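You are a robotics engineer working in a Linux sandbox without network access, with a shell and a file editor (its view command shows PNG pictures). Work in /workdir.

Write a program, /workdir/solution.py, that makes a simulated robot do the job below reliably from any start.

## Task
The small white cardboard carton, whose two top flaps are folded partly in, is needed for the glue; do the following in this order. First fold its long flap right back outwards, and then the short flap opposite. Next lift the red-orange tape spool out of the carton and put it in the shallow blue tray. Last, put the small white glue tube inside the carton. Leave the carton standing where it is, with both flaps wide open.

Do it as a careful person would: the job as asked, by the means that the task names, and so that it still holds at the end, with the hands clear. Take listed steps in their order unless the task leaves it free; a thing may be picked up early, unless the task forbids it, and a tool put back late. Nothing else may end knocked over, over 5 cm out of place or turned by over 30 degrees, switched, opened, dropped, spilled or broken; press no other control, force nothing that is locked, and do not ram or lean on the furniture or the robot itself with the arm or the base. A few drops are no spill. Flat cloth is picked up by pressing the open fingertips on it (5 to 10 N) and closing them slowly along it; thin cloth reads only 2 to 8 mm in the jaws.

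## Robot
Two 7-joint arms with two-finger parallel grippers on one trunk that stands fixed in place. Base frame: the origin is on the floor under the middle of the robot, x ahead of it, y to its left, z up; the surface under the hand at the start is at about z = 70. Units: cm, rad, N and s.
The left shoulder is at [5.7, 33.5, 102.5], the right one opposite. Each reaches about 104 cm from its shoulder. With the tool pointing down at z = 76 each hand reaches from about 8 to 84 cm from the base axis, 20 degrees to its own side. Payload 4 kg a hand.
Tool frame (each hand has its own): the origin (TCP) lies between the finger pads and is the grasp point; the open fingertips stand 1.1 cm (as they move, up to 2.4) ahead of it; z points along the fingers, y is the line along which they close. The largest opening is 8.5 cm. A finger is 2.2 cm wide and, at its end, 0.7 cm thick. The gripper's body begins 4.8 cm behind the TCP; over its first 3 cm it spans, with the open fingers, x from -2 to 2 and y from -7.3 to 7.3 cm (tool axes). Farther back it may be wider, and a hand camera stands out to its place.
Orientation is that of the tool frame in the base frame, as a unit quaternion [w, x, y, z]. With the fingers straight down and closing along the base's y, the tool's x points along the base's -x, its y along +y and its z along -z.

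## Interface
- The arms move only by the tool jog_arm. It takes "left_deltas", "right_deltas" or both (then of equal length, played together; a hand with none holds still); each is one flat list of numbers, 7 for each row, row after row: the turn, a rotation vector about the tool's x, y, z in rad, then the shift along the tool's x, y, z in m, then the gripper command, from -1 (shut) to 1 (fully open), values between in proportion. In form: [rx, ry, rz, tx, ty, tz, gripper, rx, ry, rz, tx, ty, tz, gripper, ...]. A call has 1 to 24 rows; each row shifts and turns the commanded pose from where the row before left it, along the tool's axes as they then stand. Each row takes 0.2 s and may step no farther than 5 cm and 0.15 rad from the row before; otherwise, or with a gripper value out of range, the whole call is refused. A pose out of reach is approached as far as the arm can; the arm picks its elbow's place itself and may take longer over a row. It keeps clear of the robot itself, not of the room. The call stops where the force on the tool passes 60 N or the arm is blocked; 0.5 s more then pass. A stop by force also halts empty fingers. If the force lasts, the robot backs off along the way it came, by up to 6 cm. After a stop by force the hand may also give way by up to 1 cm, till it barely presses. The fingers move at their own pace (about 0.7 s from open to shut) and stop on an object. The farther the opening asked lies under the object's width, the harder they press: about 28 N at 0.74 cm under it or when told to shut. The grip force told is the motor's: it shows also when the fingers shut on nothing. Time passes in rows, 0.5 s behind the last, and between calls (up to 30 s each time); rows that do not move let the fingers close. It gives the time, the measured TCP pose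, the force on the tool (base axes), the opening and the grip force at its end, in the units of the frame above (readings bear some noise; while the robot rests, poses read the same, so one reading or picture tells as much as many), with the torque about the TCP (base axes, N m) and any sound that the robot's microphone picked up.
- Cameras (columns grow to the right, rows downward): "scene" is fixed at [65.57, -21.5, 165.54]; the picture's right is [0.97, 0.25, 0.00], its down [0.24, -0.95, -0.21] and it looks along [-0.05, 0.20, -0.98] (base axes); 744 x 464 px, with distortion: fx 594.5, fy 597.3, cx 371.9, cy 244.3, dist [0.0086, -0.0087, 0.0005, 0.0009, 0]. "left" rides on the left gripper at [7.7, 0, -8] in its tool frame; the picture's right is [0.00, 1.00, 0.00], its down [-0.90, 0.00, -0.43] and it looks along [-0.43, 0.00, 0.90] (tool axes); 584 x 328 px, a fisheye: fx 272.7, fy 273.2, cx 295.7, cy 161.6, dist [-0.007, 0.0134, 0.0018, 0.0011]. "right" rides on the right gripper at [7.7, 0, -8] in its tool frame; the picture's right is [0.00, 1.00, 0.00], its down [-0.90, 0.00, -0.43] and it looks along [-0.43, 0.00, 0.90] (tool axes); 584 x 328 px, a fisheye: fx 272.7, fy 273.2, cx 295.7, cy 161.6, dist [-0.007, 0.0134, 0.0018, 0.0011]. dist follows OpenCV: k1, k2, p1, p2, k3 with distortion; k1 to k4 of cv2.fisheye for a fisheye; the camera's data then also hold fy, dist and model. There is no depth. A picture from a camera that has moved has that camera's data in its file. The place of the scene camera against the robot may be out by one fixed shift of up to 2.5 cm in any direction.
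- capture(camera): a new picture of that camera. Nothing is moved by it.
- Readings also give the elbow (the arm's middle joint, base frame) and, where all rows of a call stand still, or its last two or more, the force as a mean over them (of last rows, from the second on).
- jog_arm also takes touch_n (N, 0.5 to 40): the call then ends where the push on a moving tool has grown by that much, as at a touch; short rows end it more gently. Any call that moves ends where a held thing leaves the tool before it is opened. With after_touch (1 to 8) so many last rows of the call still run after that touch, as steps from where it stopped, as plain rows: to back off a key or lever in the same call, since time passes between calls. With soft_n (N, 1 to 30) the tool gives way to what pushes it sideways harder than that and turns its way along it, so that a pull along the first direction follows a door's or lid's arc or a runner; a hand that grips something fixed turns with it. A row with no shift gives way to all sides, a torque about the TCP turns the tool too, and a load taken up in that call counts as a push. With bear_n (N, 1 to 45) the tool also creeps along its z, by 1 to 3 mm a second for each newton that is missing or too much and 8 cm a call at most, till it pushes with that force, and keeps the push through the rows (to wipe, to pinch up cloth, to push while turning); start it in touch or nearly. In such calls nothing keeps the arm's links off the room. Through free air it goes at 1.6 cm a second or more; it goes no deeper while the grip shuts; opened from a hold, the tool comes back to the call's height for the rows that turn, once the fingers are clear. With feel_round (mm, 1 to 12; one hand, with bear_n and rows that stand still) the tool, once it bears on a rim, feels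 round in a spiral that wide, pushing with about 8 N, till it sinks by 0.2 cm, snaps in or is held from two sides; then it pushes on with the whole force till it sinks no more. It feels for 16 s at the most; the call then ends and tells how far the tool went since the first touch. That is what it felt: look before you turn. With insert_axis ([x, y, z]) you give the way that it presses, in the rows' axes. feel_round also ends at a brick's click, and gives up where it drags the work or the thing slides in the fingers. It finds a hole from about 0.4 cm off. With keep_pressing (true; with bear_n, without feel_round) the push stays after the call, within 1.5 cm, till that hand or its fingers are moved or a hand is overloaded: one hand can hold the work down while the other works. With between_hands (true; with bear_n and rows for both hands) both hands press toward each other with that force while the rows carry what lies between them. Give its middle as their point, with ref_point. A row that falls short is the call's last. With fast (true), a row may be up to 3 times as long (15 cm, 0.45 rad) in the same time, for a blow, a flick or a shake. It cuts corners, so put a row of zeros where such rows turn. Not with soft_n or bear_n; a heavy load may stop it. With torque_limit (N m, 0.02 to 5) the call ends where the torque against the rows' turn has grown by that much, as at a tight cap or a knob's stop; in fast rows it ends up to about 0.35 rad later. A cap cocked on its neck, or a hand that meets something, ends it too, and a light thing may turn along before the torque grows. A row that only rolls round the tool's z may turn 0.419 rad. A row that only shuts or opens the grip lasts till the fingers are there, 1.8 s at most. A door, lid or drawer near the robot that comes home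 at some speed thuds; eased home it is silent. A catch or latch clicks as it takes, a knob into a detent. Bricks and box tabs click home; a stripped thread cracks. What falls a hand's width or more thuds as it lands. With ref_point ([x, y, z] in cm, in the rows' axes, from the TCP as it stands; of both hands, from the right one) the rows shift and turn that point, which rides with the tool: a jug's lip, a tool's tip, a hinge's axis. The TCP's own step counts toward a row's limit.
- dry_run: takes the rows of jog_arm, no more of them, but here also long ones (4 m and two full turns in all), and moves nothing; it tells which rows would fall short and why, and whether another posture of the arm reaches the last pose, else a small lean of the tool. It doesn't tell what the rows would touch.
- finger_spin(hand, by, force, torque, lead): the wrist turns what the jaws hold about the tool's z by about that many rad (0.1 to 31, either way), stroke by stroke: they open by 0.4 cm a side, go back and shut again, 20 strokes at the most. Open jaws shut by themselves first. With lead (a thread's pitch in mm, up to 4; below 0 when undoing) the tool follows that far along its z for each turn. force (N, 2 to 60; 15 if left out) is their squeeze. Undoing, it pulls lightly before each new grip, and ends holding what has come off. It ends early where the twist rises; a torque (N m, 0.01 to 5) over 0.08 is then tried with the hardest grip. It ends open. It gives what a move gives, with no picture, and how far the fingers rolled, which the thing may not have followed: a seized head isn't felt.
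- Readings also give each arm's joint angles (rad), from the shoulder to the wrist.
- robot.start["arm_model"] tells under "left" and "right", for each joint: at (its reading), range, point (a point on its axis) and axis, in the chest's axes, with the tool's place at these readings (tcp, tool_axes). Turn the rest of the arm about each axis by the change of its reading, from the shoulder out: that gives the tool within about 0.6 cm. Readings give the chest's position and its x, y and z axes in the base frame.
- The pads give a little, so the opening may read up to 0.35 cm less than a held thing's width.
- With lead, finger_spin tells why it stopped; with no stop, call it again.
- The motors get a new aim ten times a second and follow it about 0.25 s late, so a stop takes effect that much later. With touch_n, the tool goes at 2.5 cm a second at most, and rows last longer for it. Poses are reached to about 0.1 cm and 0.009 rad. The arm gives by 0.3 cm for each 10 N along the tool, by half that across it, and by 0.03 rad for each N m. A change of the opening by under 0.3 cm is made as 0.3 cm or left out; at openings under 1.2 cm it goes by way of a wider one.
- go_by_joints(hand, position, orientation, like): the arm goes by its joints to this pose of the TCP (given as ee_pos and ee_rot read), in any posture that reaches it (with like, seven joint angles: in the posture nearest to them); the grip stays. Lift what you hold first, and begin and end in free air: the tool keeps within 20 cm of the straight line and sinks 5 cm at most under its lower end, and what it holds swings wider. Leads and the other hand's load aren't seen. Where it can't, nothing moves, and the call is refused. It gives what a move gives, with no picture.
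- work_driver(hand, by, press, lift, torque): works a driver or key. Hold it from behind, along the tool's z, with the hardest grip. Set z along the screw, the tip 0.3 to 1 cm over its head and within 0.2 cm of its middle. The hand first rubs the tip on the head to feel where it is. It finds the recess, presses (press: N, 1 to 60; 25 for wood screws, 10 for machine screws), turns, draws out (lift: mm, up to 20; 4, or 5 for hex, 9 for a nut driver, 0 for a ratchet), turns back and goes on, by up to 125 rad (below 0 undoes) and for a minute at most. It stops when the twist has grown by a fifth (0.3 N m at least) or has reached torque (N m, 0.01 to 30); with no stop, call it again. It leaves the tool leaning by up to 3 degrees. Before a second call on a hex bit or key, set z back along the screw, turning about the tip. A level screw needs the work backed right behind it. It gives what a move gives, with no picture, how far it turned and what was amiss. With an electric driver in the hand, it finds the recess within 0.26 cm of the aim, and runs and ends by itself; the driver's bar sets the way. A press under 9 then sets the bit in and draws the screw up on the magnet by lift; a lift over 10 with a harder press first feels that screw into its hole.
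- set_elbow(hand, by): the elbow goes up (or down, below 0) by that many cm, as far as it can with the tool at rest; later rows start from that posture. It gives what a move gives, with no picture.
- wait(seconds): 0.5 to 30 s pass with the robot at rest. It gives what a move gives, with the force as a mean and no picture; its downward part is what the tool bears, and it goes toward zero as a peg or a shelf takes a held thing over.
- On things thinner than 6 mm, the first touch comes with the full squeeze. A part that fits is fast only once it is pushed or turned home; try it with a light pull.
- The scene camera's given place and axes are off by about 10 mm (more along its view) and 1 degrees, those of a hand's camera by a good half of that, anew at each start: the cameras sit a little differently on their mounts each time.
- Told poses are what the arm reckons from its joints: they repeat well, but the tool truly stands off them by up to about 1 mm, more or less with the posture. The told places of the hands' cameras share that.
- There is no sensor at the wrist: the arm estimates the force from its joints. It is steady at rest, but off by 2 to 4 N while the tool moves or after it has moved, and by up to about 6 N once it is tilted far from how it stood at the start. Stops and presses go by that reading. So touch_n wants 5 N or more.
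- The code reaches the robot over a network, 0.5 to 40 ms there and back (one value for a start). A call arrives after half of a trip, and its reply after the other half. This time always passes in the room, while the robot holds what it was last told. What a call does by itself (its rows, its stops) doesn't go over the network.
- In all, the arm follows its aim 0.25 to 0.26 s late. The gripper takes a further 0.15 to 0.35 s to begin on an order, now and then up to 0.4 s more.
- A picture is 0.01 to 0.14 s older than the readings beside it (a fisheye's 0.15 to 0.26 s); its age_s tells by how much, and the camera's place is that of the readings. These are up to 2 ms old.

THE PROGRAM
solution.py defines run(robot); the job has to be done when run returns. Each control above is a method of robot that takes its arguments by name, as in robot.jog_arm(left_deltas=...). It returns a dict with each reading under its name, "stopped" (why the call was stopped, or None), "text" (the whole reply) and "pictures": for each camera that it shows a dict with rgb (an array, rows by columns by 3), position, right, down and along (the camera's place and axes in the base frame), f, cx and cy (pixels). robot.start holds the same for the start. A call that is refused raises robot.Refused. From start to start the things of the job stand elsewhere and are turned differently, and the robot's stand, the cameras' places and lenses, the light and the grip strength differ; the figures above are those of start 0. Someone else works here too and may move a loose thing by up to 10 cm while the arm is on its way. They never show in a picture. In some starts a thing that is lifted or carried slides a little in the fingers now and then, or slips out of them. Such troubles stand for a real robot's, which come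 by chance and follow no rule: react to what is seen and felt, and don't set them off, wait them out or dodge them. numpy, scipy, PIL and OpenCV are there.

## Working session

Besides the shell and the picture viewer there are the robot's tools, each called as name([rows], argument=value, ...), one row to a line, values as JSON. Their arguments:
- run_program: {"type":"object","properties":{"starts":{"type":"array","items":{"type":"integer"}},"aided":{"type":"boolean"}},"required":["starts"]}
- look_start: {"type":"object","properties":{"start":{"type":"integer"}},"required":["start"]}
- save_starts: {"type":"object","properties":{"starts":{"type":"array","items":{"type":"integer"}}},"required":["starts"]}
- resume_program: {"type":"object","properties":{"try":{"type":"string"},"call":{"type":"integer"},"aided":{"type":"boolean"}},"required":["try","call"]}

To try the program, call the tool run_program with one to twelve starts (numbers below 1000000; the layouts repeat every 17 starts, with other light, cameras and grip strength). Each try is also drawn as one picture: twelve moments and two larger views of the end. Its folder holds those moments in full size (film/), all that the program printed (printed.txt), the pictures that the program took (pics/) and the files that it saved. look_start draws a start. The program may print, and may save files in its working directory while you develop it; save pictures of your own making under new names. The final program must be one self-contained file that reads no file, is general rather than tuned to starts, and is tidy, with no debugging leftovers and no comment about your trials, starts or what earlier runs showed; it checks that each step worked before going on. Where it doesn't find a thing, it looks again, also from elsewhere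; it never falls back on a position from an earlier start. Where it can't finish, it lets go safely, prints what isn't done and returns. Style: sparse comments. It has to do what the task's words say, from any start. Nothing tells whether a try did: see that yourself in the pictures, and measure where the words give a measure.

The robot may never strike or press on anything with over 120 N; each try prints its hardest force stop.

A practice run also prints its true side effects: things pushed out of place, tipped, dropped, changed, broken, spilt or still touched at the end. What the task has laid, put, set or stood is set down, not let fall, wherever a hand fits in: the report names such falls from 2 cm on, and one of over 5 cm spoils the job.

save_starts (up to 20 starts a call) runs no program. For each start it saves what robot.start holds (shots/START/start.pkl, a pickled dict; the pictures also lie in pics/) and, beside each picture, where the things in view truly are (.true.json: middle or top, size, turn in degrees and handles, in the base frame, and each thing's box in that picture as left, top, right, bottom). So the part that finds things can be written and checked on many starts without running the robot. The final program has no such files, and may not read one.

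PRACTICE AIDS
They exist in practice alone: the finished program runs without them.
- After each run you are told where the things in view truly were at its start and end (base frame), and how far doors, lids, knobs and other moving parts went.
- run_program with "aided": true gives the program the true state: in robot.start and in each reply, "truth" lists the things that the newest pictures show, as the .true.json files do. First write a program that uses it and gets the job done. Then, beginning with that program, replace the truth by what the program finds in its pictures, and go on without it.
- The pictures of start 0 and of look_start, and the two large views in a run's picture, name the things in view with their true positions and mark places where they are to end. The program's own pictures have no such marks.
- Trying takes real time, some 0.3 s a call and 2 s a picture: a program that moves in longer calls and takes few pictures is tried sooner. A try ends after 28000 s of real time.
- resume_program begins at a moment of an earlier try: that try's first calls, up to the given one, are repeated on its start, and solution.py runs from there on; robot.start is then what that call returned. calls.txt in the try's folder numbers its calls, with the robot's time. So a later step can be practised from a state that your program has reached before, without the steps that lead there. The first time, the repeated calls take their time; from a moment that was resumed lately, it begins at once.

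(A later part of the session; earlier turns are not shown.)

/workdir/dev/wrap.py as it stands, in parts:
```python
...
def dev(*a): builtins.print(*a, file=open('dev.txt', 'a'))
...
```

View /workdir/runs/012_start109/film.png

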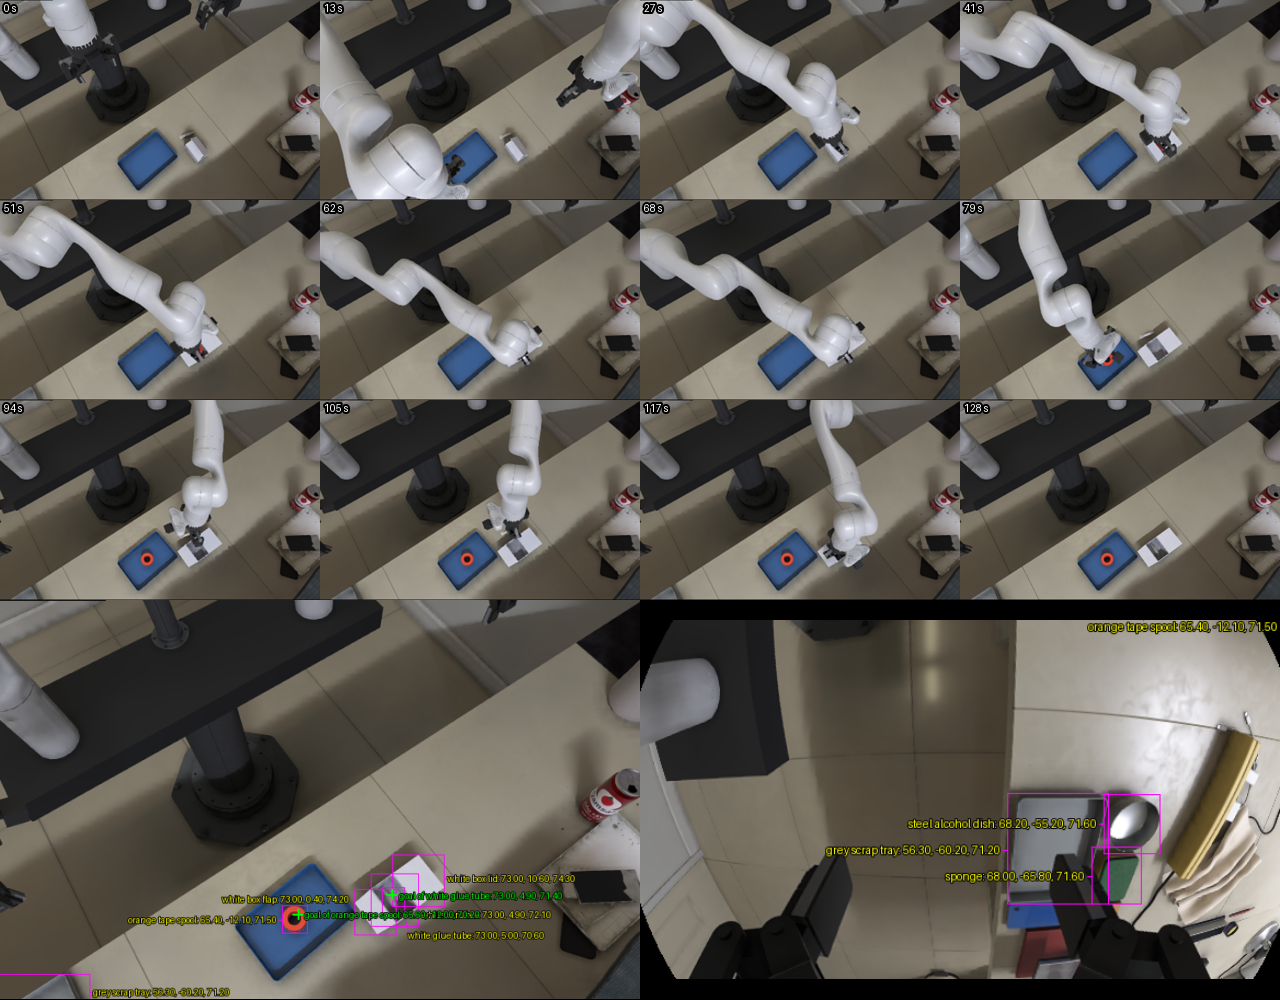

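```bash
cd /workdir && cat runs/012_start109/dev.txt; grep -v "^LOOK" runs/012_start103/dev.txt
```

```text
LOOK 0 call 4 7.6 left survey [71.93 22.02 97.95]
LOOK 1 call 8 15.1 right survey [ 72.01 -22.02  97.9 ]
     find_tray [ 65.5 -12.   70. ] yaw 98 tilt 0 m 1.00
     find_carton [73.08  4.98 70.  ] yaw -1 tilt 0 m 0.95 flaps [124. 124.]
LOOK 2 call 12 22.7 right search_carton/search/look_closely [71.31  3.93 87.77]
     find_carton [73.1   5.04 70.  ] yaw 0 tilt 0 m 0.89 flaps [124. 123.]
LOOK 3 call 16 29.2 right fold [72.53  2.2  83.83]
     find_carton [73.01  5.02 70.  ] yaw -1 tilt 0 m 0.99 flaps [125. 123.]
LOOK 4 call 24 40.8 right fold/look_at_carton [71.66  4.16 84.85]
     find_carton [72.99  5.03 70.  ] yaw 0 tilt 0 m 0.97 flaps [  3. 125.]
LOOK 5 call 27 43.6 right fold [72.61  6.45 82.28]
     find_carton [73.03  5.03 70.  ] yaw 0 tilt 0 m 0.86 flaps [  3. 122.]
LOOK 6 call 33 53.2 right fold/look_at_carton [71.65  4.2  84.89]
     find_carton [73.01  5.04 70.  ] yaw -0 tilt 0 m 0.94 flaps [3. 2.]
LOOK 7 call 36 56.2 right move_spool/spool_from_carton [72.93  4.94 79.6 ]
     find_carton [73.01  5.03 70.  ] yaw -0 tilt 0 m 0.97 flaps [4. 2.]
     find_spool [73.02  5.07 71.4 ] yaw 90 tilt 0 m 0.96
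     grip 3.85 -> 3.89 [72.92  4.94 79.58] lean 15
     grip 4.55 -> 4.59 [73.06  4.87 75.35] lean 15
     grip 3.6 -> 4.24 [73.02  5.05 73.55] lean 15
LOOK 8 call 47 73.2 right move_spool/spool_to_tray [ 65.47 -12.02  79.05]
     find_tray [ 65.5 -12.   70. ] yaw 98 tilt 0 m 0.50
   STOP call 49 move_spool/spool_to_tray stopped in row 8 (right hand): the force on the tool changed by as much as was asked; the  [42.06 42.02 97.93] [ 65.54 -11.97  73.6 ]
     grip 5.5 -> 5.48 [ 65.5  -11.99  73.6 ] lean 15
LOOK 9 call 54 81.5 right locate_spool/search/look_closely [ 65.57 -11.95  85.98]
     find_spool [ 65.48 -11.96  71.39] yaw 90 tilt 0 m 0.99
     find_tray [ 65.5 -12.   70. ] yaw 98 tilt 0 m 0.99
     find_tubes [65.68  3.99 70.46] yaw -99 tilt 5 m 0.46 | [82.46 57.79 70.45] yaw -178 tilt 5 m 0.19
LOOK 10 call 60 91.7 left locate_tube/search/look_closely [65.64  4.04 84.01]
     find_tubes [66.16  6.16 70.45] yaw 74 tilt 5 m 0.70 | [64.08  3.07 70.44] yaw 44 tilt 5 m 0.13
     find_carton [73.13  4.92 70.  ] yaw -0 tilt 0 m 0.95 flaps [3. 2.]
LOOK 11 call 63 95.2 left stow_tube/pick_tube [66.19  6.13 77.94]
     grip 2.2 -> 2.19 [66.2   6.14 77.95] lean 0
     grip 0.7 -> 1.16 [65.96  6.18 72.73] lean 6
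LOOK 12 call 75 111.9 left stow_tube/tube_to_carton [73.14  4.88 78.32]
     find_carton [73.03  4.95 70.  ] yaw -0 tilt 0 m 1.00 flaps [4. 3.]
     grip 1.6 -> 1.65 [73.04  4.96 73.2 ] lean 0
     grip 0.5 -> 0.51 [73.05  4.88 74.49] lean 0
LOOK 13 call 84 123.5 left stow_tube/look_at_carton [72.62  5.09 85.06]
     find_carton [73.04  4.97 70.  ] yaw -0 tilt 0 m 1.00 flaps [3. 2.]
     tube_inside True
END 128.4 calls 86 looks 14
     find_tray [ 62.5 -36.   70. ] yaw 105 tilt 0 m 0.87
     find_carton [78.28  4.74 70.  ] yaw -1 tilt 0 m 0.77 flaps [124. 102.]
     find_carton [78.13  5.   70.  ] yaw -0 tilt 0 m 0.89 flaps [125. 124.]
     find_carton [78.08  5.06 70.  ] yaw -1 tilt 0 m 0.91 flaps [125. 125.]
     find_carton [78.08  4.95 70.  ] yaw 0 tilt 0 m 0.96 flaps [  3. 125.]
     find_carton [78.06  4.93 70.  ] yaw 0 tilt 0 m 0.92 flaps [  2. 125.]
     find_carton [78.08  4.91 70.  ] yaw 0 tilt 0 m 1.00 flaps [3. 4.]
     find_carton [78.08  4.94 70.  ] yaw 0 tilt 0 m 0.97 flaps [2. 3.]
     find_spool [78.09  4.91 71.41] yaw 90 tilt 0 m 1.00
     grip 3.85 -> 3.88 [78.05  5.15 79.41] lean 27
     grip 4.55 -> 4.6 [78.03  5.12 75.39] lean 27
     grip 3.6 -> 4.26 [78.07  5.11 73.69] lean 27
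     find_tray [ 62.5 -37.5  70. ] yaw 112 tilt 0 m 0.58
     find_tray [ 63.  -37.5  70. ] yaw 112 tilt 0 m 0.53
     grip 5.5 -> 5.55 [ 61.12 -34.23  73.38] lean 27
     find_spool [ 61.23 -34.41  71.39] yaw 90 tilt 0 m 1.00
     find_tray [ 62.5 -37.5  70. ] yaw 112 tilt 0 m 0.99
     find_tubes [68.67 20.55 70.45] yaw 168 tilt 5 m 1.00 | [88.01 52.38 70.45] yaw 111 tilt 5 m 0.01
     find_tubes [68.51 20.56 70.45] yaw 166 tilt 5 m 1.00 | [90.74 47.81 70.44] yaw 94 tilt 5 m 0.01
     find_carton [78.25  4.9  70.  ] yaw -0 tilt 0 m 0.68 flaps [2. 3.]
     grip 2.2 -> 2.24 [68.51 20.57 77.94] lean 0
     grip 0.7 -> 1.18 [68.49 20.5  72.58] lean 0
     find_carton [78.13  5.02 70.  ] yaw -0 tilt 0 m 1.00 flaps [3. 3.]
     grip 1.6 -> 1.56 [77.73  5.03 73.16] lean 8
     grip 0.5 -> 0.57 [77.76  5.03 74.43] lean 8
     find_carton [78.23  5.03 70.  ] yaw -0 tilt 0 m 1.00 flaps [2. 2.]
     tube_inside True
END 124.9 calls 84 looks 15
```

run_program(starts=[104,105,106,107,108,110,111,112,113,114,115,116])

```text
start 104: the program ran to its end; ended at 123 s after 81 calls; force stops 0; side effects: none; picture: runs/013_start104/film.png
truly, at the start (base frame, cm): white box lid middle [73.0, -4.3, 76.8], turned to 125.0 degrees (shut 175.0, open 0.0); white box flap middle [73.0, -6.4, 75.9], turned to -125.0 degrees (shut -170.0, open 0.0); orange tape spool middle [73.0, -5.0, 71.4], turned -90.0 degrees; board tray top [73.2, -33.8, 70.2], turned 113.0 degrees; white glue tube middle [57.3, 21.2, 70.5], turned -19.0 degrees; white card box middle [73.0, -5.0, 72.1], turned 0.0 degrees; blue board tray middle [73.2, -33.8, 71.2], turned 113.0 degrees; empty red can middle [81.6, 40.4, 76.8], turned -132.0 degrees
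truly, at the end (base frame, cm): white box lid middle [72.9, 0.6, 74.2], turned to 1.9 degrees (shut 175.0, open 0.0); white box flap middle [72.9, -9.5, 74.2], turned to -2.1 degrees (shut -170.0, open 0.0); orange tape spool middle [73.5, -34.1, 71.5], turned -90.0 degrees; board tray top [73.2, -33.8, 70.2], turned 113.0 degrees; white glue tube middle [72.9, -5.1, 70.6], turned 0.0 degrees; white card box middle [72.9, -5.0, 72.1], turned 0.0 degrees; grey scrap tray middle [56.3, -70.2, 71.2], turned -90.0 degrees; blue board tray middle [73.2, -33.8, 71.2], turned 113.0 degrees; steel alcohol dish middle [68.2, -65.2, 71.6], turned -90.0 degrees
truly, parts that move: white box lid turns from 175 (shut) to 0 (open) degrees: 125 at the start, 1.9 to 125 on the way, 1.9 at the end; white box flap turns from -170 (shut) to 0 (open) degrees: -125 at the start, -125 to -2.1 on the way, -2.1 at the end; pliers handle turns from 0 (shut) to 38 (open) degrees: 0 at the start, 0 to 0 on the way, 0 at the end
The job is done.

start 105: the program ran to its end; ended at 131 s after 84 calls; force stops 0; side effects: none; picture: runs/013_start105/film.png
truly, at the start (base frame, cm): white box lid middle [73.0, 0.7, 76.8], turned to 125.0 degrees (shut 175.0, open 0.0); white box flap middle [73.0, -1.4, 75.9], turned to -125.0 degrees (shut -170.0, open 0.0); orange tape spool middle [73.0, 0.0, 71.4], turned -90.0 degrees; board tray top [70.4, -19.2, 70.2], turned -171.0 degrees; white glue tube middle [73.1, 27.2, 70.5], turned 59.0 degrees; white card box middle [73.0, 0.0, 72.1], turned 0.0 degrees; blue board tray middle [70.4, -19.2, 71.2], turned -171.0 degrees
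truly, at the end (base frame, cm): white box lid middle [73.0, 5.6, 74.3], turned to 2.6 degrees (shut 175.0, open 0.0); white box flap middle [73.0, -4.6, 74.2], turned to -2.5 degrees (shut -170.0, open 0.0); orange tape spool middle [70.4, -19.6, 71.5], turned -168.0 degrees; board tray top [70.4, -19.2, 70.2], turned -171.0 degrees; white glue tube middle [72.9, -0.2, 70.6], turned -2.0 degrees; white card box middle [73.0, 0.0, 72.1], turned 0.0 degrees; grey scrap tray middle [56.3, -65.2, 71.2], turned -90.0 degrees; steel alcohol dish middle [68.2, -60.2, 71.6], turned -90.0 degrees
truly, parts that move: white box lid turns from 175 (shut) to 0 (open) degrees: 125 at the start, 2.6 to 125 on the way, 2.6 at the end; white box flap turns from -170 (shut) to 0 (open) degrees: -125 at the start, -125 to -2.5 on the way, -2.5 at the end
The job is done.

start 106: the program ran to its end; ended at 147 s after 99 calls; force stops 0; side effects: none; picture: runs/013_start106/film.png
truly, at the start (base frame, cm): white box lid middle [73.0, 0.7, 76.8], turned to 125.0 degrees (shut 175.0, open 0.0); white box flap middle [73.0, -1.4, 75.9], turned to -125.0 degrees (shut -170.0, open 0.0); orange tape spool middle [73.0, 0.0, 71.4], turned -90.0 degrees; board tray top [58.5, -13.9, 70.2], turned 175.0 degrees; white glue tube middle [57.9, 40.6, 70.5], turned 124.0 degrees; white card box middle [73.0, 0.0, 72.1], turned 0.0 degrees; blue board tray middle [58.5, -13.9, 71.2], turned 175.0 degrees
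truly, at the end (base frame, cm): white box lid middle [73.0, 5.6, 74.2], turned to 1.6 degrees (shut 175.0, open 0.0); white box flap middle [73.0, -4.6, 74.2], turned to -1.3 degrees (shut -170.0, open 0.0); orange tape spool middle [58.4, -13.5, 71.5], turned -161.0 degrees; board tray top [58.5, -13.9, 70.2], turned 175.0 degrees; white glue tube middle [73.1, -0.1, 70.6], turned 177.0 degrees; white card box middle [73.0, 0.0, 72.1], turned 0.0 degrees; grey scrap tray middle [56.3, -65.2, 71.2], turned -90.0 degrees; steel alcohol dish middle [68.2, -60.2, 71.6], turned -90.0 degrees; blue board tray middle [58.5, -13.9, 71.2], turned 175.0 degrees
truly, parts that move: white box lid turns from 175 (shut) to 0 (open) degrees: 125 at the start, 1.6 to 125 on the way, 1.6 at the end; white box flap turns from -170 (shut) to 0 (open) degrees: -125 at the start, -125 to -1.3 on the way, -1.3 at the end; pliers handle turns from 0 (shut) to 38 (open) degrees: 0 at the start, 0 to 0 on the way, 0 at the end; foil tape tail turns from 0 (shut) to 100 (open) degrees: -0.2 at the start, -0.2 to -0.2 on the way, -0.2 at the end; foil tape tail turns from 0 (shut) to 100 (open) degrees: -0.2 at the start, -0.2 to -0.2 on the way, -0.2 at the end; foil tape tail turns from 0 (shut) to 100 (open) degrees: 0.2 at the start, 0.2 to 0.2 on the way, 0.2 at the end; curved tweezers arm turns from 0 (shut) to 4 (open) degrees: -0 at the start, -0 to -0 on the way, -0 at the end
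The job is done.

start 107: the program ran to its end; ended at 130 s after 88 calls; force stops 0; side effects: none; picture: runs/013_start107/film.png
truly, at the start (base frame, cm): white box lid middle [73.0, 5.7, 76.8], turned to 125.0 degrees (shut 175.0, open 0.0); white box flap middle [73.0, 3.6, 75.9], turned to -125.0 degrees (shut -170.0, open 0.0); orange tape spool middle [73.0, 5.0, 71.4], turned -90.0 degrees; board tray top [74.2, -18.8, 70.2], turned 60.0 degrees; white glue tube middle [60.6, 45.8, 70.5], turned -52.0 degrees; white card box middle [73.0, 5.0, 72.1], turned 0.0 degrees; blue board tray middle [74.2, -18.8, 71.2], turned 60.0 degrees
truly, at the end (base frame, cm): white box lid middle [73.0, 10.6, 74.3], turned to 3.6 degrees (shut 175.0, open 0.0); white box flap middle [73.0, 0.5, 74.3], turned to -3.2 degrees (shut -170.0, open 0.0); orange tape spool middle [74.5, -19.0, 71.5], turned -169.0 degrees; board tray top [74.2, -18.8, 70.2], turned 60.0 degrees; white glue tube middle [73.0, 5.0, 70.6], turned -1.0 degrees; white card box middle [73.0, 5.0, 72.1], turned 0.0 degrees; grey scrap tray middle [56.3, -60.2, 71.2], turned -90.0 degrees; steel alcohol dish middle [68.2, -55.2, 71.6], turned -90.0 degrees; sponge middle [68.0, -65.8, 71.6]; blue phone cover middle [57.5, -74.5, 71.1], turned 0.0 degrees
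truly, parts that move: white box lid turns from 175 (shut) to 0 (open) degrees: 125 at the start, 3.6 to 125 on the way, 3.6 at the end; white box flap turns from -170 (shut) to 0 (open) degrees: -125 at the start, -125 to -3.2 on the way, -3.2 at the end; pliers handle turns from 0 (shut) to 38 (open) degrees: 0 at the start, 0 to 0 on the way, 0 at the end; foil tape tail turns from 0 (shut) to 100 (open) degrees: -0.2 at the start, -0.2 to -0.2 on the way, -0.2 at the end; foil tape tail turns from 0 (shut) to 100 (open) degrees: -0.2 at the start, -0.2 to -0.2 on the way, -0.2 at the end; foil tape tail turns from 0 (shut) to 100 (open) degrees: 0.2 at the start, 0.2 to 0.2 on the way, 0.2 at the end; curved tweezers arm turns from 0 (shut) to 4 (open) degrees: -0 at the start, -0 to -0 on the way, -0 at the end; far board catch slides from 0 (shut) to 1 (open) mm: -0 at the start, -0 to -0 on the way, -0 at the end
The job is done.

start 108: the program ran to its end; ended at 125 s after 87 calls; force stops 0; side effects: none; picture: runs/013_start108/film.png
truly, at the start (base frame, cm): white box lid middle [73.0, -4.3, 76.8], turned to 125.0 degrees (shut 175.0, open 0.0); white box flap middle [73.0, -6.4, 75.9], turned to -125.0 degrees (shut -170.0, open 0.0); orange tape spool middle [73.0, -5.0, 71.4], turned -90.0 degrees; board tray top [62.8, -38.5, 70.2], turned 17.0 degrees; white glue tube middle [59.0, 12.3, 70.5], turned 14.0 degrees; white card box middle [73.0, -5.0, 72.1], turned 0.0 degrees; blue board tray middle [62.8, -38.5, 71.2], turned 17.0 degrees; empty red can middle [81.6, 40.4, 76.8], turned -132.0 degrees; steel alcohol dish middle [68.2, -65.2, 71.6], turned -90.0 degrees
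truly, at the end (base frame, cm): white box lid middle [73.0, 0.6, 74.3], turned to 3.1 degrees (shut 175.0, open 0.0); white box flap middle [73.0, -9.6, 74.2], turned to -2.9 degrees (shut -170.0, open 0.0); orange tape spool middle [62.6, -38.5, 71.5], turned -90.0 degrees; board tray top [62.8, -38.5, 70.2], turned 17.0 degrees; white glue tube middle [73.0, -5.0, 70.6], turned 0.0 degrees; white card box middle [73.0, -5.0, 72.1], turned 0.0 degrees; blue board tray middle [62.8, -38.5, 71.2], turned 17.0 degrees; grey scrap tray middle [56.3, -70.2, 71.2], turned -90.0 degrees; steel alcohol dish middle [68.2, -65.2, 71.6], turned -90.0 degrees
truly, parts that move: white box lid turns from 175 (shut) to 0 (open) degrees: 125 at the start, 3.1 to 125 on the way, 3.1 at the end; white box flap turns from -170 (shut) to 0 (open) degrees: -125 at the start, -125 to -2.9 on the way, -2.9 at the end; pliers handle turns from 0 (shut) to 38 (open) degrees: 0 at the start, 0 to 0 on the way, 0 at the end
The job is done.

start 110: the program ran to its end; ended at 168 s after 104 calls; force stops 0; side effects: none; picture: runs/013_start110/film.png
truly, at the start (base frame, cm): white box lid middle [68.0, 0.7, 76.8], turned to 125.0 degrees (shut 175.0, open 0.0); white box flap middle [68.0, -1.4, 75.9], turned to -125.0 degrees (shut -170.0, open 0.0); orange tape spool middle [68.0, 0.0, 71.4], turned -90.0 degrees; board tray top [69.2, -30.8, 70.2], turned 153.0 degrees; white glue tube middle [52.0, 22.7, 70.5], turned -29.0 degrees; white card box middle [68.0, 0.0, 72.1], turned 0.0 degrees; empty red can middle [76.6, 45.4, 76.8], turned -132.0 degrees; white backlight panel middle [86.7, 32.6, 71.3], turned -128.0 degrees; blue board tray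 middle [69.2, -30.8, 71.2], turned 153.0 degrees; small ivory phone shell middle [87.9, 30.1, 70.9], turned -95.0 degrees; white tablet back cover middle [88.1, 37.2, 70.7], turned -89.0 degrees; half-peeled display middle [89.2, 35.4, 71.2], turned -122.0 degrees; black phone back cover middle [90.9, 26.7, 70.2], turned -52.0 degrees
truly, at the end (base frame, cm): white box lid middle [68.0, 5.6, 74.3], turned to 2.5 degrees (shut 175.0, open 0.0); white box flap middle [68.1, -4.5, 74.2], turned to -2.3 degrees (shut -170.0, open 0.0); orange tape spool middle [69.1, -31.1, 71.5], turned -89.0 degrees; board tray top [69.2, -30.8, 70.2], turned 153.0 degrees; white glue tube middle [66.2, 71.5, 70.5], turned -25.0 degrees; white card box middle [68.1, 0.0, 72.1], turned 1.0 degrees; grey scrap tray middle [51.3, -65.2, 71.2], turned -90.0 degrees; steel alcohol dish middle [63.2, -60.2, 71.6], turned -90.0 degrees; blue board tray middle [69.2, -30.8, 71.2], turned 153.0 degrees; empty red can middle [76.6, 45.4, 76.8], turned -132.0 degrees; sponge middle [63.0, -70.8, 71.6]
truly, parts that move: white box lid turns from 175 (shut) to 0 (open) degrees: 125 at the start, 2.5 to 125 on the way, 2.5 at the end; white box flap turns from -170 (shut) to 0 (open) degrees: -125 at the start, -125 to -2.3 on the way, -2.3 at the end; pliers handle turns from 0 (shut) to 38 (open) degrees: 0 at the start, 0 to 0 on the way, 0 at the end; foil tape tail turns from 0 (shut) to 100 (open) degrees: -0.2 at the start, -0.2 to -0.2 on the way, -0.2 at the end; foil tape tail turns from 0 (shut) to 100 (open) degrees: -0.2 at the start, -0.2 to -0.2 on the way, -0.2 at the end; foil tape tail turns from 0 (shut) to 100 (open) degrees: 0.2 at the start, 0.2 to 0.2 on the way,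 0.2 at the end; curved tweezers arm turns from 0 (shut) to 4 (open) degrees: -0 at the start, -0 to -0 on the way, -0 at the end
Stopped: the carton was lost from sight. Not done: putting the glue tube in the carton; leaving both flaps wide open.

start 111: the program ran to its end; ended at 137 s after 89 calls; force stops 0; side effects: none; picture: runs/013_start111/film.png
truly, at the start (base frame, cm): white box lid middle [68.0, -4.3, 76.8], turned to 125.0 degrees (shut 175.0, open 0.0); white box flap middle [68.0, -6.4, 75.9], turned to -125.0 degrees (shut -170.0, open 0.0); orange tape spool middle [68.0, -5.0, 71.4], turned -90.0 degrees; board tray top [52.5, -31.1, 70.2], turned 122.0 degrees; white glue tube middle [49.8, 25.6, 70.5], turned -15.0 degrees; white card box middle [68.0, -5.0, 72.1], turned 0.0 degrees; blue board tray middle [52.5, -31.1, 71.2], turned 122.0 degrees; empty red can middle [76.6, 40.4, 76.8], turned -132.0 degrees
truly, at the end (base frame, cm): white box lid middle [68.0, 0.6, 74.3], turned to 3.4 degrees (shut 175.0, open 0.0); white box flap middle [67.9, -9.5, 74.2], turned to -2.6 degrees (shut -170.0, open 0.0); orange tape spool middle [52.9, -31.1, 71.5], turned -90.0 degrees; board tray top [52.5, -31.1, 70.2], turned 122.0 degrees; white glue tube middle [67.9, -5.0, 70.6], turned -1.0 degrees; white card box middle [67.9, -5.0, 72.1], turned 0.0 degrees; blue board tray middle [52.5, -31.1, 71.2], turned 122.0 degrees; grey scrap tray middle [51.3, -70.2, 71.2], turned -90.0 degrees; steel alcohol dish middle [63.2, -65.2, 71.6], turned -90.0 degrees
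truly, parts that move: white box lid turns from 175 (shut) to 0 (open) degrees: 125 at the start, 3.4 to 125 on the way, 3.4 at the end; white box flap turns from -170 (shut) to 0 (open) degrees: -125 at the start, -125 to -2.6 on the way, -2.6 at the end
The job is done.

start 112: the program ran to its end; ended at 132 s after 89 calls; force stops 0; side effects: none; picture: runs/013_start112/film.png
truly, at the start (base frame, cm): white box lid middle [73.0, 0.7, 76.8], turned to 125.0 degrees (shut 175.0, open 0.0); white box flap middle [73.0, -1.4, 75.9], turned to -125.0 degrees (shut -170.0, open 0.0); orange tape spool middle [73.0, 0.0, 71.4], turned -90.0 degrees; board tray top [65.7, -31.3, 70.2], turned 131.0 degrees; white glue tube middle [62.6, 6.4, 70.5], turned -134.0 degrees; white card box middle [73.0, 0.0, 72.1], turned 0.0 degrees; blue board tray middle [65.7, -31.3, 71.2], turned 131.0 degrees
truly, at the end (base frame, cm): white box lid middle [73.1, 5.5, 74.2], turned to 2.0 degrees (shut 175.0, open 0.0); white box flap middle [73.0, -4.6, 74.2], turned to -1.6 degrees (shut -170.0, open 0.0); orange tape spool middle [65.8, -31.0, 71.5], turned -180.0 degrees; board tray top [65.7, -31.3, 70.2], turned 131.0 degrees; white glue tube middle [73.2, -0.2, 70.6], turned 180.0 degrees; white card box middle [73.1, -0.1, 72.1], turned 0.0 degrees; blue board tray middle [65.7, -31.3, 71.2], turned 131.0 degrees; grey scrap tray middle [56.3, -65.2, 71.2], turned -90.0 degrees; steel alcohol dish middle [68.2, -60.2, 71.6], turned -90.0 degrees
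truly, parts that move: white box lid turns from 175 (shut) to 0 (open) degrees: 125 at the start, 2 to 125 on the way, 2 at the end; white box flap turns from -170 (shut) to 0 (open) degrees: -125 at the start, -125 to -1.6 on the way, -1.6 at the end
The job is done.

start 113: the program ran to its end; ended at 195 s after 130 calls; force stops 0; side effects: none; picture: runs/013_start113/film.png
truly, at the start (base frame, cm): white box lid middle [68.0, 0.7, 76.8], turned to 125.0 degrees (shut 175.0, open 0.0); white box flap middle [68.0, -1.4, 75.9], turned to -125.0 degrees (shut -170.0, open 0.0); orange tape spool middle [68.0, 0.0, 71.4], turned -90.0 degrees; board tray top [61.9, -19.1, 70.2], turned -63.0 degrees; white glue tube middle [67.2, 23.7, 70.5], turned -59.0 degrees; white card box middle [68.0, 0.0, 72.1], turned 0.0 degrees; blue board tray middle [61.9, -19.1, 71.2], turned -63.0 degrees; empty red can middle [76.6, 45.4, 76.8], turned -132.0 degrees; white backlight panel middle [86.7, 32.6, 71.3], turned -128.0 degrees; small ivory phone shell middle [87.9, 30.1, 70.9], turned -95.0 degrees; white tablet back cover middle [88.1, 37.2, 70.7], turned -89.0 degrees; half-peeled display middle [89.2, 35.4, 71.2], turned -122.0 degrees; black phone back cover middle [90.9, 26.7, 70.2], turned -52.0 degrees
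truly, at the end (base frame, cm): white box lid middle [68.0, 5.6, 74.2], turned to 1.6 degrees (shut 175.0, open 0.0); white box flap middle [68.0, -4.5, 74.3], turned to -3.3 degrees (shut -170.0, open 0.0); orange tape spool middle [62.1, -19.7, 71.5], turned -90.0 degrees; board tray top [61.9, -19.1, 70.2], turned -63.0 degrees; white glue tube middle [67.6, -0.3, 70.6], turned 0.0 degrees; white card box middle [68.0, 0.0, 72.1], turned 0.0 degrees; grey scrap tray middle [51.3, -65.2, 71.2], turned -90.0 degrees; steel alcohol dish middle [63.2, -60.2, 71.6], turned -90.0 degrees; blue board tray middle [61.9, -19.1, 71.2], turned -63.0 degrees; empty red can middle [76.6, 45.4, 76.8], turned -132.0 degrees; sponge middle [63.0, -70.8, 71.6]
truly, parts that move: white box lid turns from 175 (shut) to 0 (open) degrees: 125 at the start, 1.6 to 125 on the way, 1.6 at the end; white box flap turns from -170 (shut) to 0 (open) degrees: -125 at the start, -125 to -3.3 on the way, -3.3 at the end; pliers handle turns from 0 (shut) to 38 (open) degrees: 0 at the start, 0 to 0 on the way, 0 at the end
The job is done.

start 114: the program ran to its end; ended at 128 s after 85 calls; force stops 0; side effects: none; picture: runs/013_start114/film.png
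truly, at the start (base frame, cm): white box lid middle [73.0, -4.3, 76.8], turned to 125.0 degrees (shut 175.0, open 0.0); white box flap middle [73.0, -6.4, 75.9], turned to -125.0 degrees (shut -170.0, open 0.0); orange tape spool middle [73.0, -5.0, 71.4], turned -90.0 degrees; board tray top [61.7, -48.3, 70.2], turned -71.0 degrees; white glue tube middle [67.3, 7.0, 70.5], turned 15.0 degrees; white card box middle [73.0, -5.0, 72.1], turned 0.0 degrees; blue board tray middle [61.7, -48.3, 71.2], turned -71.0 degrees
truly, at the end (base frame, cm): white box lid middle [73.0, 0.6, 74.3], turned to 3.3 degrees (shut 175.0, open 0.0); white box flap middle [73.0, -9.5, 74.2], turned to -1.9 degrees (shut -170.0, open 0.0); orange tape spool middle [62.0, -48.6, 71.5], turned -90.0 degrees; board tray top [61.7, -48.3, 70.2], turned -71.0 degrees; white glue tube middle [72.9, -5.0, 70.6], turned 0.0 degrees; white card box middle [73.0, -5.0, 72.1], turned 0.0 degrees; blue board tray middle [61.7, -48.3, 71.2], turned -71.0 degrees; grey scrap tray middle [56.3, -70.2, 71.2], turned -90.0 degrees; steel alcohol dish middle [68.2, -65.2, 71.6], turned -90.0 degrees; empty red can middle [81.6, 40.4, 76.8], turned -132.0 degrees
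truly, parts that move: white box lid turns from 175 (shut) to 0 (open) degrees: 125 at the start, 3.3 to 125 on the way, 3.3 at the end; white box flap turns from -170 (shut) to 0 (open) degrees: -125 at the start, -125 to -1.9 on the way, -1.9 at the end; pliers handle turns from 0 (shut) to 38 (open) degrees: 0 at the start, 0 to 0 on the way, 0 at the end
The job is done.

start 115: the program ran to its end; ended at 189 s after 126 calls; force stops 0; side effects: crumb was pushed out of place; picture: runs/013_start115/film.png
truly, at the start (base frame, cm): white box lid middle [78.0, 5.7, 76.8], turned to 125.0 degrees (shut 175.0, open 0.0); white box flap middle [78.0, 3.6, 75.9], turned to -125.0 degrees (shut -170.0, open 0.0); orange tape spool middle [78.0, 5.0, 71.4], turned -90.0 degrees; board tray top [77.5, -15.7, 70.2], turned 97.0 degrees; white glue tube middle [69.5, 22.2, 70.5], turned -62.0 degrees; white card box middle [78.0, 5.0, 72.1], turned 0.0 degrees; blue board tray middle [77.5, -15.7, 71.2], turned 97.0 degrees
truly, at the end (base frame, cm): white box lid middle [78.0, 10.9, 74.3], turned to 2.1 degrees (shut 175.0, open 0.0); white box flap middle [78.1, 0.7, 74.2], turned to -2.9 degrees (shut -170.0, open 0.0); orange tape spool middle [77.5, -15.4, 71.5], turned -41.0 degrees; board tray top [77.5, -15.7, 70.2], turned 97.0 degrees; white glue tube middle [90.8, 59.5, 70.5], turned -40.0 degrees; white card box middle [78.1, 5.2, 72.1], turned 0.0 degrees; grey scrap tray middle [61.3, -60.2, 71.2], turned -90.0 degrees; steel alcohol dish middle [73.2, -55.2, 71.6], turned -90.0 degrees
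truly, parts that move: white box lid turns from 175 (shut) to 0 (open) degrees: 125 at the start, 2.1 to 125 on the way, 2.1 at the end; white box flap turns from -170 (shut) to 0 (open) degrees: -125 at the start, -125 to -2.9 on the way, -2.9 at the end
Stopped: the carton was lost from sight. Not done: putting the glue tube in the carton; leaving both flaps wide open.

start 116: the program ran to its end; ended at 128 s after 86 calls; force stops 0; side effects: none; picture: runs/013_start116/film.png
truly, at the start (base frame, cm): white box lid middle [73.0, -4.3, 76.8], turned to 125.0 degrees (shut 175.0, open 0.0); white box flap middle [73.0, -6.4, 75.9], turned to -125.0 degrees (shut -170.0, open 0.0); orange tape spool middle [73.0, -5.0, 71.4], turned -90.0 degrees; board tray top [59.9, -42.7, 70.2], turned -48.0 degrees; white glue tube middle [57.9, 20.5, 70.5], turned -38.0 degrees; white card box middle [73.0, -5.0, 72.1], turned 0.0 degrees; blue board tray middle [59.9, -42.7, 71.2], turned -48.0 degrees; narrow charger lead tip middle [84.3, -49.3, 70.3], turned 179.0 degrees; steel alcohol dish middle [68.2, -65.2, 71.6], turned -90.0 degrees; grey scrap tray middle [56.3, -70.2, 71.2], turned -90.0 degrees; wide charger lead tip middle [90.9, -46.8, 70.3], turned 135.0 degrees
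truly, at the end (base frame, cm): white box lid middle [73.1, 0.6, 74.3], turned to 2.3 degrees (shut 175.0, open 0.0); white box flap middle [73.0, -9.6, 74.2], turned to -2.8 degrees (shut -170.0, open 0.0); orange tape spool middle [60.1, -42.6, 71.5], turned -90.0 degrees; board tray top [59.9, -42.7, 70.2], turned -48.0 degrees; white glue tube middle [73.1, -5.1, 70.6], turned -1.0 degrees; white card box middle [73.1, -5.1, 72.1], turned 0.0 degrees; blue board tray middle [59.9, -42.7, 71.2], turned -48.0 degrees; grey scrap tray middle [56.3, -70.2, 71.2], turned -90.0 degrees; steel alcohol dish middle [68.2, -65.2, 71.6], turned -90.0 degrees
truly, parts that move: white box lid turns from 175 (shut) to 0 (open) degrees: 125 at the start, 2.3 to 125 on the way, 2.3 at the end; white box flap turns from -170 (shut) to 0 (open) degrees: -125 at the start, -125 to -2.8 on the way, -2.8 at the end; pliers handle turns from 0 (shut) to 38 (open) degrees: 0 at the start, 0 to 0 on the way, 0 at the end; near board catch slides from 0 (shut) to 1 (open) mm: -0 at the start, -0 to -0 on the way, -0 at the end; foil tape tail turns from 0 (shut) to 100 (open) degrees: -0.2 at the start, -0.2 to -0.2 on the way, -0.2 at the end; curved tweezers arm turns from 0 (shut) to 4 (open) degrees: -0 at the start, -0 to -0 on the way, -0 at the end
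The job is done.
```

```bash
cd /workdir && cat > dev/tail.sh <<'E'
#!/bin/sh
# usage: tail.sh run pattern
sed -n "/$2/,\$p" /workdir/runs/$1/dev.txt | sed 's/stopped in row//; s/the force on the tool changed by as much as was asked; the/TOUCH/; s/search\/look_closely/s/; s/; the commanded pose.*\(\[.*\] \[\)/ \1/' | cut -c1-170
E
chmod +x dev/tail.sh; for s in 110 115; do echo == $s; dev/tail.sh 013_start$s 'locate_spool'; done
```

```text
== 110
LOOK 10 call 57 91.5 right locate_spool/s [ 69.04 -31.03  86.04]
     find_spool [ 69.04 -30.99  71.41] yaw 90 tilt 0 m 1.00
     find_tray [ 69. -31.  70.] yaw 150 tilt 0 m 0.99
     find_tubes [51.98 22.65 70.44] yaw -28 tilt 5 m 0.97 | [63.92 68.73 70.44] yaw -170 tilt 5 m 0.32
LOOK 11 call 63 100.8 left locate_tube/s [52.   22.66 83.99]
     find_tubes [52.01 22.72 70.45] yaw -29 tilt 5 m 1.00 | [63.03 69.74 70.44] yaw 167 tilt 5 m 0.16
     find_carton [34.89 12.01 70.  ] yaw -64 tilt 0 m 0.81 flaps [60. -1.]
LOOK 12 call 66 105.5 left stow_tube/pick_tube [52.   22.68 77.99]
     grip 2.2 -> 2.18 [51.99 22.68 77.97] lean 0
     grip 0.7 -> 1.21 [51.97 22.71 72.48] lean 0
LOOK 13 call 76 119.6 left stow_tube/tube_to_carton [34.9  12.06 78.02]
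     find_carton [56.56 55.11 70.  ] yaw -39 tilt 0 m 0.15 flaps [ -1. 116.]
LOOK 14 call 79 123.1 left stow_tube/tube_to_carton [34.87 12.07 86.05]
     find_carton [66.17 71.42 70.  ] yaw -25 tilt 0 m 0.54 flaps [36. 44.]
LOOK 15 call 82 127.0 left stow_tube/tube_to_carton [34.91 11.98 78.08]
     find_carton [61.99 36.18 70.  ] yaw -86 tilt 0 m 0.12 flaps [60.  0.]
LOOK 16 call 85 130.4 left stow_tube/tube_to_carton [35.   11.99 85.98]
     find_carton [66.18 71.49 70.  ] yaw -25 tilt 0 m 0.61 flaps [36. 33.]
LOOK 17 call 89 139.8 left stow_tube/tube_to_carton [66.12 71.53 78.11]
     find_carton [32.97 49.76 70.  ] yaw -24 tilt 0 m 0.20 flaps [140.  44.]
LOOK 18 call 92 143.3 left stow_tube/tube_to_carton [66.11 71.48 86.03]
     find_carton [30.65 59.42 70.  ] yaw 3 tilt 0 m 0.11 flaps [36. 32.]
LOOK 19 call 95 147.2 left stow_tube/tube_to_carton [66.16 71.51 78.07]
     find_carton [32.89 49.25 70.  ] yaw -24 tilt 0 m 0.24 flaps [136.  80.]
LOOK 20 call 98 150.6 left stow_tube/tube_to_carton [66.19 71.47 85.97]
     find_carton [31.65 59.53 70.  ] yaw -0 tilt 0 m 0.17 flaps [172.  32.]
     grip 1.81 -> 1.79 [66.2  71.56 72.47] lean 0
END 168.2 calls 104 looks 21
== 115
LOOK 8 call 46 71.9 left locate_spool/s [76.26  5.62 85.82]
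     find_spool [77.79  5.03 71.39] yaw 90 tilt 0 m 0.93
     find_tray None
LOOK 9 call 49 74.7 left move_spool/spool_from_carton [77.9   5.14 79.44]
     find_carton [77.98  5.12 70.  ] yaw 0 tilt 0 m 0.97 flaps [0. 1.]
     find_spool [77.75  5.08 71.39] yaw 90 tilt 0 m 1.00
     grip 3.85 -> 3.92 [77.9   5.14 79.45] lean 26
     grip 4.55 -> 4.59 [77.97  5.33 75.3 ] lean 26
     grip 3.6 -> 4.4 [78.06  5.38 73.7 ] lean 26
LOOK 10 call 61 91.5 left move_spool/spool_to_tray [ 77.27 -15.34  79.28]
     find_tray [ 77.5 -16.   70. ] yaw 98 tilt 0 m 0.41
     grip 5.5 -> 5.57 [ 77.32 -15.26  73.38] lean 26
LOOK 11 call 68 99.7 left locate_spool/s [ 73.78 -13.04  85.11]
     find_spool [ 77.66 -15.38  71.37] yaw 90 tilt 0 m 1.00
     find_tray [ 77.5 -15.5  70. ] yaw 98 tilt 0 m 0.99
     find_tubes [69.66 22.41 70.46] yaw -62 tilt 5 m 1.00 | [87.04 56.82 70.45] yaw -141 tilt 5 m 0.10
LOOK 12 call 73 107.6 left locate_tube/s [69.61 22.52 83.99]
     find_tubes [69.63 22.18 70.46] yaw -62 tilt 5 m 1.00 | [93.17 58.6  70.45] yaw 31 tilt 5 m 0.13
     find_carton [90.25 59.98 70.  ] yaw -23 tilt 0 m 0.71 flaps [  0. 142.]
LOOK 13 call 76 111.9 left stow_tube/pick_tube [69.61 22.09 77.95]
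     grip 2.2 -> 2.24 [69.61 22.08 77.95] lean 0
     grip 0.7 -> 0.67 [69.55 22.27 72.51] lean 1
     grip 2.2 -> 2.21 [69.55 22.27 72.51] lean 1
LOOK 14 call 85 123.4 left locate_tube/s [69.64 22.15 83.98]
     find_tubes [78.17 25.78 70.46] yaw -17 tilt 5 m 0.85 | [92.99 58.55 70.45] yaw 30 tilt 5 m 0.13
     find_carton [90.2  60.09 70.  ] yaw -23 tilt 0 m 0.76 flaps [ -0. 142.]
LOOK 15 call 90 131.5 left stow_tube/pick_tube [78.12 25.93 77.91]
     grip 2.2 -> 2.16 [78.12 25.81 77.92] lean 1
     grip 0.7 -> 1.15 [78.12 25.94 72.63] lean 0
LOOK 16 call 100 146.3 left stow_tube/tube_to_carton [88.68 60.76 79.6 ]
     find_carton [81.75 35.72 70.  ] yaw -59 tilt 0 m 0.47 flaps [168. 140.]
LOOK 17 call 103 149.9 left stow_tube/tube_to_carton [88.71 60.76 85.97]
     find_carton [93.25 49.22 70.  ] yaw -2 tilt 0 m 0.42 flaps [ -0. 142.]
LOOK 18 call 106 153.6 left stow_tube/tube_to_carton [88.7  60.7  79.54]
     find_carton [81.4  35.28 70.  ] yaw -56 tilt 0 m 0.43 flaps [  2. 142.]
LOOK 19 call 109 157.3 left stow_tube/tube_to_carton [88.78 60.7  86.07]
     find_carton [84.8  41.86 70.  ] yaw -46 tilt 0 m 0.48 flaps [ 36. 171.]
LOOK 20 call 112 160.9 left stow_tube/tube_to_carton [88.67 60.76 79.6 ]
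     find_carton [81.61 35.5  70.  ] yaw -57 tilt 0 m 0.49 flaps [168. 144.]
LOOK 21 call 115 164.6 left stow_tube/tube_to_carton [88.69 60.71 85.97]
     find_carton [84.85 41.77 70.  ] yaw -47 tilt 0 m 0.45 flaps [ 36. 171.]
LOOK 22 call 118 168.2 left stow_tube/tube_to_carton [88.71 60.77 79.54]
     find_carton [81.48 35.49 70.  ] yaw -60 tilt 0 m 0.47 flaps [168. 140.]
LOOK 23 call 121 172.1 left stow_tube/tube_to_carton [88.72 60.73 85.98]
     find_carton [93.27 48.96 70.  ] yaw 3 tilt 0 m 0.41 flaps [  0. 172.]
   STOP call 123 stand_clear  20 (left hand): the held thing left the tool [88.65 60.72 72.94] [ 42.07 -42.05  98.02]
END 189.2 calls 126 looks 24
```

```bash
cd /workdir && for s in 113 106; do echo == $s; dev/tail.sh 013_start$s 'spool_from_carton'; done
```

```text
== 113
LOOK 8 call 38 67.9 right move_spool/spool_from_carton [68.06  0.1  79.61]
     find_carton [67.98  0.03 70.  ] yaw 0 tilt 0 m 0.97 flaps [1. 2.]
     find_spool [67.98  0.09 71.39] yaw 90 tilt 0 m 0.90
     grip 3.85 -> 3.8 [68.07  0.1  79.62] lean 0
     grip 4.55 -> 4.52 [68.04  0.   75.11] lean 0
     grip 3.6 -> 4.22 [67.98  0.02 73.45] lean 0
LOOK 9 call 50 83.9 right move_spool/spool_to_tray [ 62.07 -19.52  79.01]
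     find_tray [ 62. -19.  70.] yaw 120 tilt 0 m 0.58
   STOP call 52 move_spool/spool_to_tray  8 (right hand): TOUCH  [42.13 42.03 98.12] [ 62.04 -19.57  73.54]
     grip 5.5 -> 5.51 [ 62.04 -19.57  73.53] lean 0
LOOK 10 call 57 92.2 right locate_spool/s [ 62.04 -19.52  86.04]
     find_spool [ 62.01 -19.48  71.4 ] yaw 90 tilt 0 m 0.94
     find_tray [ 62. -19.  70.] yaw 120 tilt 0 m 0.99
     find_tubes [67.4  23.68 70.44] yaw -60 tilt 5 m 1.00 | [65.88 69.11 70.44] yaw 20 tilt 5 m 0.24
LOOK 11 call 63 102.1 left locate_tube/s [67.43 23.55 84.01]
     find_tubes [67.26 23.62 70.45] yaw -60 tilt 5 m 1.00 | [79.95 50.76 70.45] yaw -140 tilt 5 m 0.07
     find_carton [83.83 43.79 70.  ] yaw 30 tilt 0 m 0.32 flaps [1. 3.]
LOOK 12 call 66 106.7 left stow_tube/pick_tube [67.22 23.63 77.93]
     grip 2.2 -> 2.15 [67.21 23.64 77.93] lean 0
     grip 0.7 -> 0.76 [67.26 23.62 72.6 ] lean 0
     grip 2.2 -> 2.15 [67.26 23.63 72.6 ] lean 0
LOOK 13 call 75 119.0 left locate_tube/s [67.29 23.52 83.99]
     find_tubes [74.67 29.63 70.42] yaw -113 tilt 5 m 0.56 | [80.75 51.62 70.46] yaw 31 tilt 5 m 0.08
     find_carton [83.47 42.18 70.  ] yaw 19 tilt 0 m 0.30 flaps [171.   4.]
LOOK 14 call 80 128.9 left stow_tube/pick_tube [74.65 29.72 77.96]
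LOOK 15 call 83 130.9 left locate_tube/s [74.73 29.61 83.99]
     find_tubes [74.41 29.39 70.46] yaw -114 tilt 5 m 0.47 | [67.19  1.71 70.45] yaw 172 tilt 5 m 0.15
LOOK 16 call 87 136.2 left locate_tube/s [74.71 29.55 90.89]
     find_tubes [64.45 68.63 70.44] yaw -163 tilt 5 m 0.24 | [74.38 49.66 70.44] yaw 7 tilt 5 m 0.17
     find_tubes [67.4  23.68 70.44] yaw -60 tilt 5 m 1.00 | [65.88 69.11 70.44] yaw 20 tilt 5 m 0.24
LOOK 17 call 91 142.3 left locate_tube/s [67.42 23.69 84.  ]
     find_tubes [74.9  29.96 70.44] yaw -111 tilt 5 m 0.44 | [80.12 51.07 70.44] yaw -135 tilt 5 m 0.05
LOOK 18 call 95 147.6 left locate_tube/s [67.41 23.63 90.95]
     find_tubes [80.54 60.08 70.46] yaw 24 tilt 5 m 0.14 | [80.42 46.27 70.44] yaw 73 tilt 5 m 0.05
     find_tubes [67.37 23.66 70.46] yaw -59 tilt 5 m 0.94 | [ 85.19 -40.42  70.45] yaw 130 tilt 5 m 0.19
LOOK 19 call 99 153.1 left locate_tube/s [67.36 23.66 84.03]
     find_tubes [74.52 29.3  70.45] yaw -114 tilt 5 m 0.64 | [80.81 51.56 70.44] yaw 32 tilt 5 m 0.10
     find_carton [83.89 43.95 70.  ] yaw 33 tilt 0 m 0.33 flaps [0. 2.]
LOOK 20 call 104 162.4 left stow_tube/pick_tube [74.49 29.32 77.97]
LOOK 21 call 107 164.4 left locate_tube/s [74.53 29.34 83.97]
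     find_tubes [74.48 29.54 70.47] yaw -114 tilt 5 m 0.54 | [67.2   1.78 70.44] yaw 171 tilt 5 m 0.20
     find_carton [70.73 10.48 70.  ] yaw 1 tilt 0 m 0.51 flaps [148.   4.]
LOOK 22 call 110 168.7 left stow_tube/pick_tube [74.46 29.55 78.04]
     grip 2.2 -> 2.24 [74.46 29.54 77.95] lean 0
     grip 0.7 -> 1.12 [74.32 29.22 72.64] lean 0
LOOK 23 call 120 182.7 left stow_tube/tube_to_carton [67.99 -0.04 78.23]
     find_carton [67.99 -0.05 70.  ] yaw 0 tilt 0 m 0.99 flaps [1. 2.]
   STOP call 121 stow_tube/tube_to_carton  8 (left hand): the held thing left the tool [68.03 -0.05 75.98] [ 42.01 -42.01  97.97]
     grip 1.6 -> 1.55 [68.04 -0.05 76.  ] lean 0
     grip 0.5 -> 0.53 [68.03 -0.08 77.31] lean 0
LOOK 24 call 128 191.1 left stow_tube/look_at_carton [67.99 -0.06 84.97]
     find_carton [68.04 -0.03 70.  ] yaw 0 tilt 0 m 0.99 flaps [1. 2.]
     tube_inside True
END 195.4 calls 130 looks 25
== 106
LOOK 7 call 36 57.2 right move_spool/spool_from_carton [72.92 -0.09 79.58]
     find_carton [72.98 -0.01 70.  ] yaw 0 tilt 0 m 0.97 flaps [1. 1.]
     find_spool [72.99  0.05 71.41] yaw 90 tilt 0 m 0.91
     grip 3.85 -> 3.85 [72.92 -0.09 79.59] lean 6
     grip 4.55 -> 4.53 [73.05 -0.03 75.23] lean 6
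     grip 3.6 -> 4.25 [72.96 -0.13 73.46] lean 6
LOOK 8 call 47 74.1 right move_spool/spool_to_tray [ 58.27 -13.54  78.99]
     find_tray [ 58.5 -14.   70. ] yaw 172 tilt 0 m 0.49
   STOP call 49 move_spool/spool_to_tray  8 (right hand): TOUCH  [42.09 41.95 98.08] [ 58.3  -13.51  73.53]
     grip 5.5 -> 5.47 [ 58.3  -13.51  73.53] lean 6
LOOK 9 call 54 83.3 right locate_spool/s [ 58.41 -13.49  85.99]
     find_spool [ 58.48 -13.37  71.4 ] yaw 90 tilt 0 m 0.85
     find_tray [ 58.5 -14.   70. ] yaw 172 tilt 0 m 0.99
     find_tubes [58.08 40.84 70.45] yaw 125 tilt 5 m 0.88 | [70.28 69.18 70.45] yaw 9 tilt 5 m 0.32
LOOK 10 call 60 93.1 left locate_tube/s [58.08 40.86 84.05]
     find_tubes [57.97 40.67 70.46] yaw 124 tilt 5 m 1.00 | [71.56 69.75 70.46] yaw 24 tilt 5 m 0.28
     find_carton [81.98 53.61 70.  ] yaw -54 tilt 0 m 0.46 flaps [172. 116.]
LOOK 11 call 63 97.8 left stow_tube/pick_tube [58.01 40.65 77.92]
     grip 2.2 -> 2.25 [58.02 40.65 77.93] lean 0
     grip 0.7 -> 1.2 [57.94 40.68 72.46] lean 0
   STOP call 69 stow_tube/tube_to_carton/carry  3 (left hand): the held thing left the tool [58.   40.73 77.87] [ 42.1  -42.01  98.05]
     grip 0.7 -> 0.68 [57.99 40.72 77.86] lean 0
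LOOK 12 call 74 111.2 left locate_tube/s [58.04 40.68 83.98]
     find_tubes [57.96 39.02 70.46] yaw 140 tilt 5 m 1.00 | [71.91 69.86 70.44] yaw 30 tilt 5 m 0.20
     find_carton [81.51 53.26 70.  ] yaw -54 tilt 0 m 0.44 flaps [172. 120.]
LOOK 13 call 77 116.0 left stow_tube/pick_tube [57.94 39.   77.96]
     grip 2.2 -> 2.2 [57.94 39.   77.96] lean 0
     grip 0.7 -> 1.15 [57.99 39.07 72.51] lean 0
LOOK 14 call 86 129.7 left stow_tube/tube_to_carton [72.84 -0.06 78.11]
     find_carton [72.94 -0.02 70.  ] yaw -0 tilt 0 m 0.99 flaps [1. 0.]
     grip 1.6 -> 1.6 [72.84  0.03 73.16] lean 3
     grip 0.5 -> 0.55 [72.84  0.   74.49] lean 3
LOOK 15 call 97 142.5 left stow_tube/look_at_carton [71.99  0.36 84.96]
     find_carton [72.97 -0.02 70.  ] yaw -0 tilt 0 m 0.99 flaps [ 1. -1.]
     tube_inside True
END 146.9 calls 99 looks 16
```

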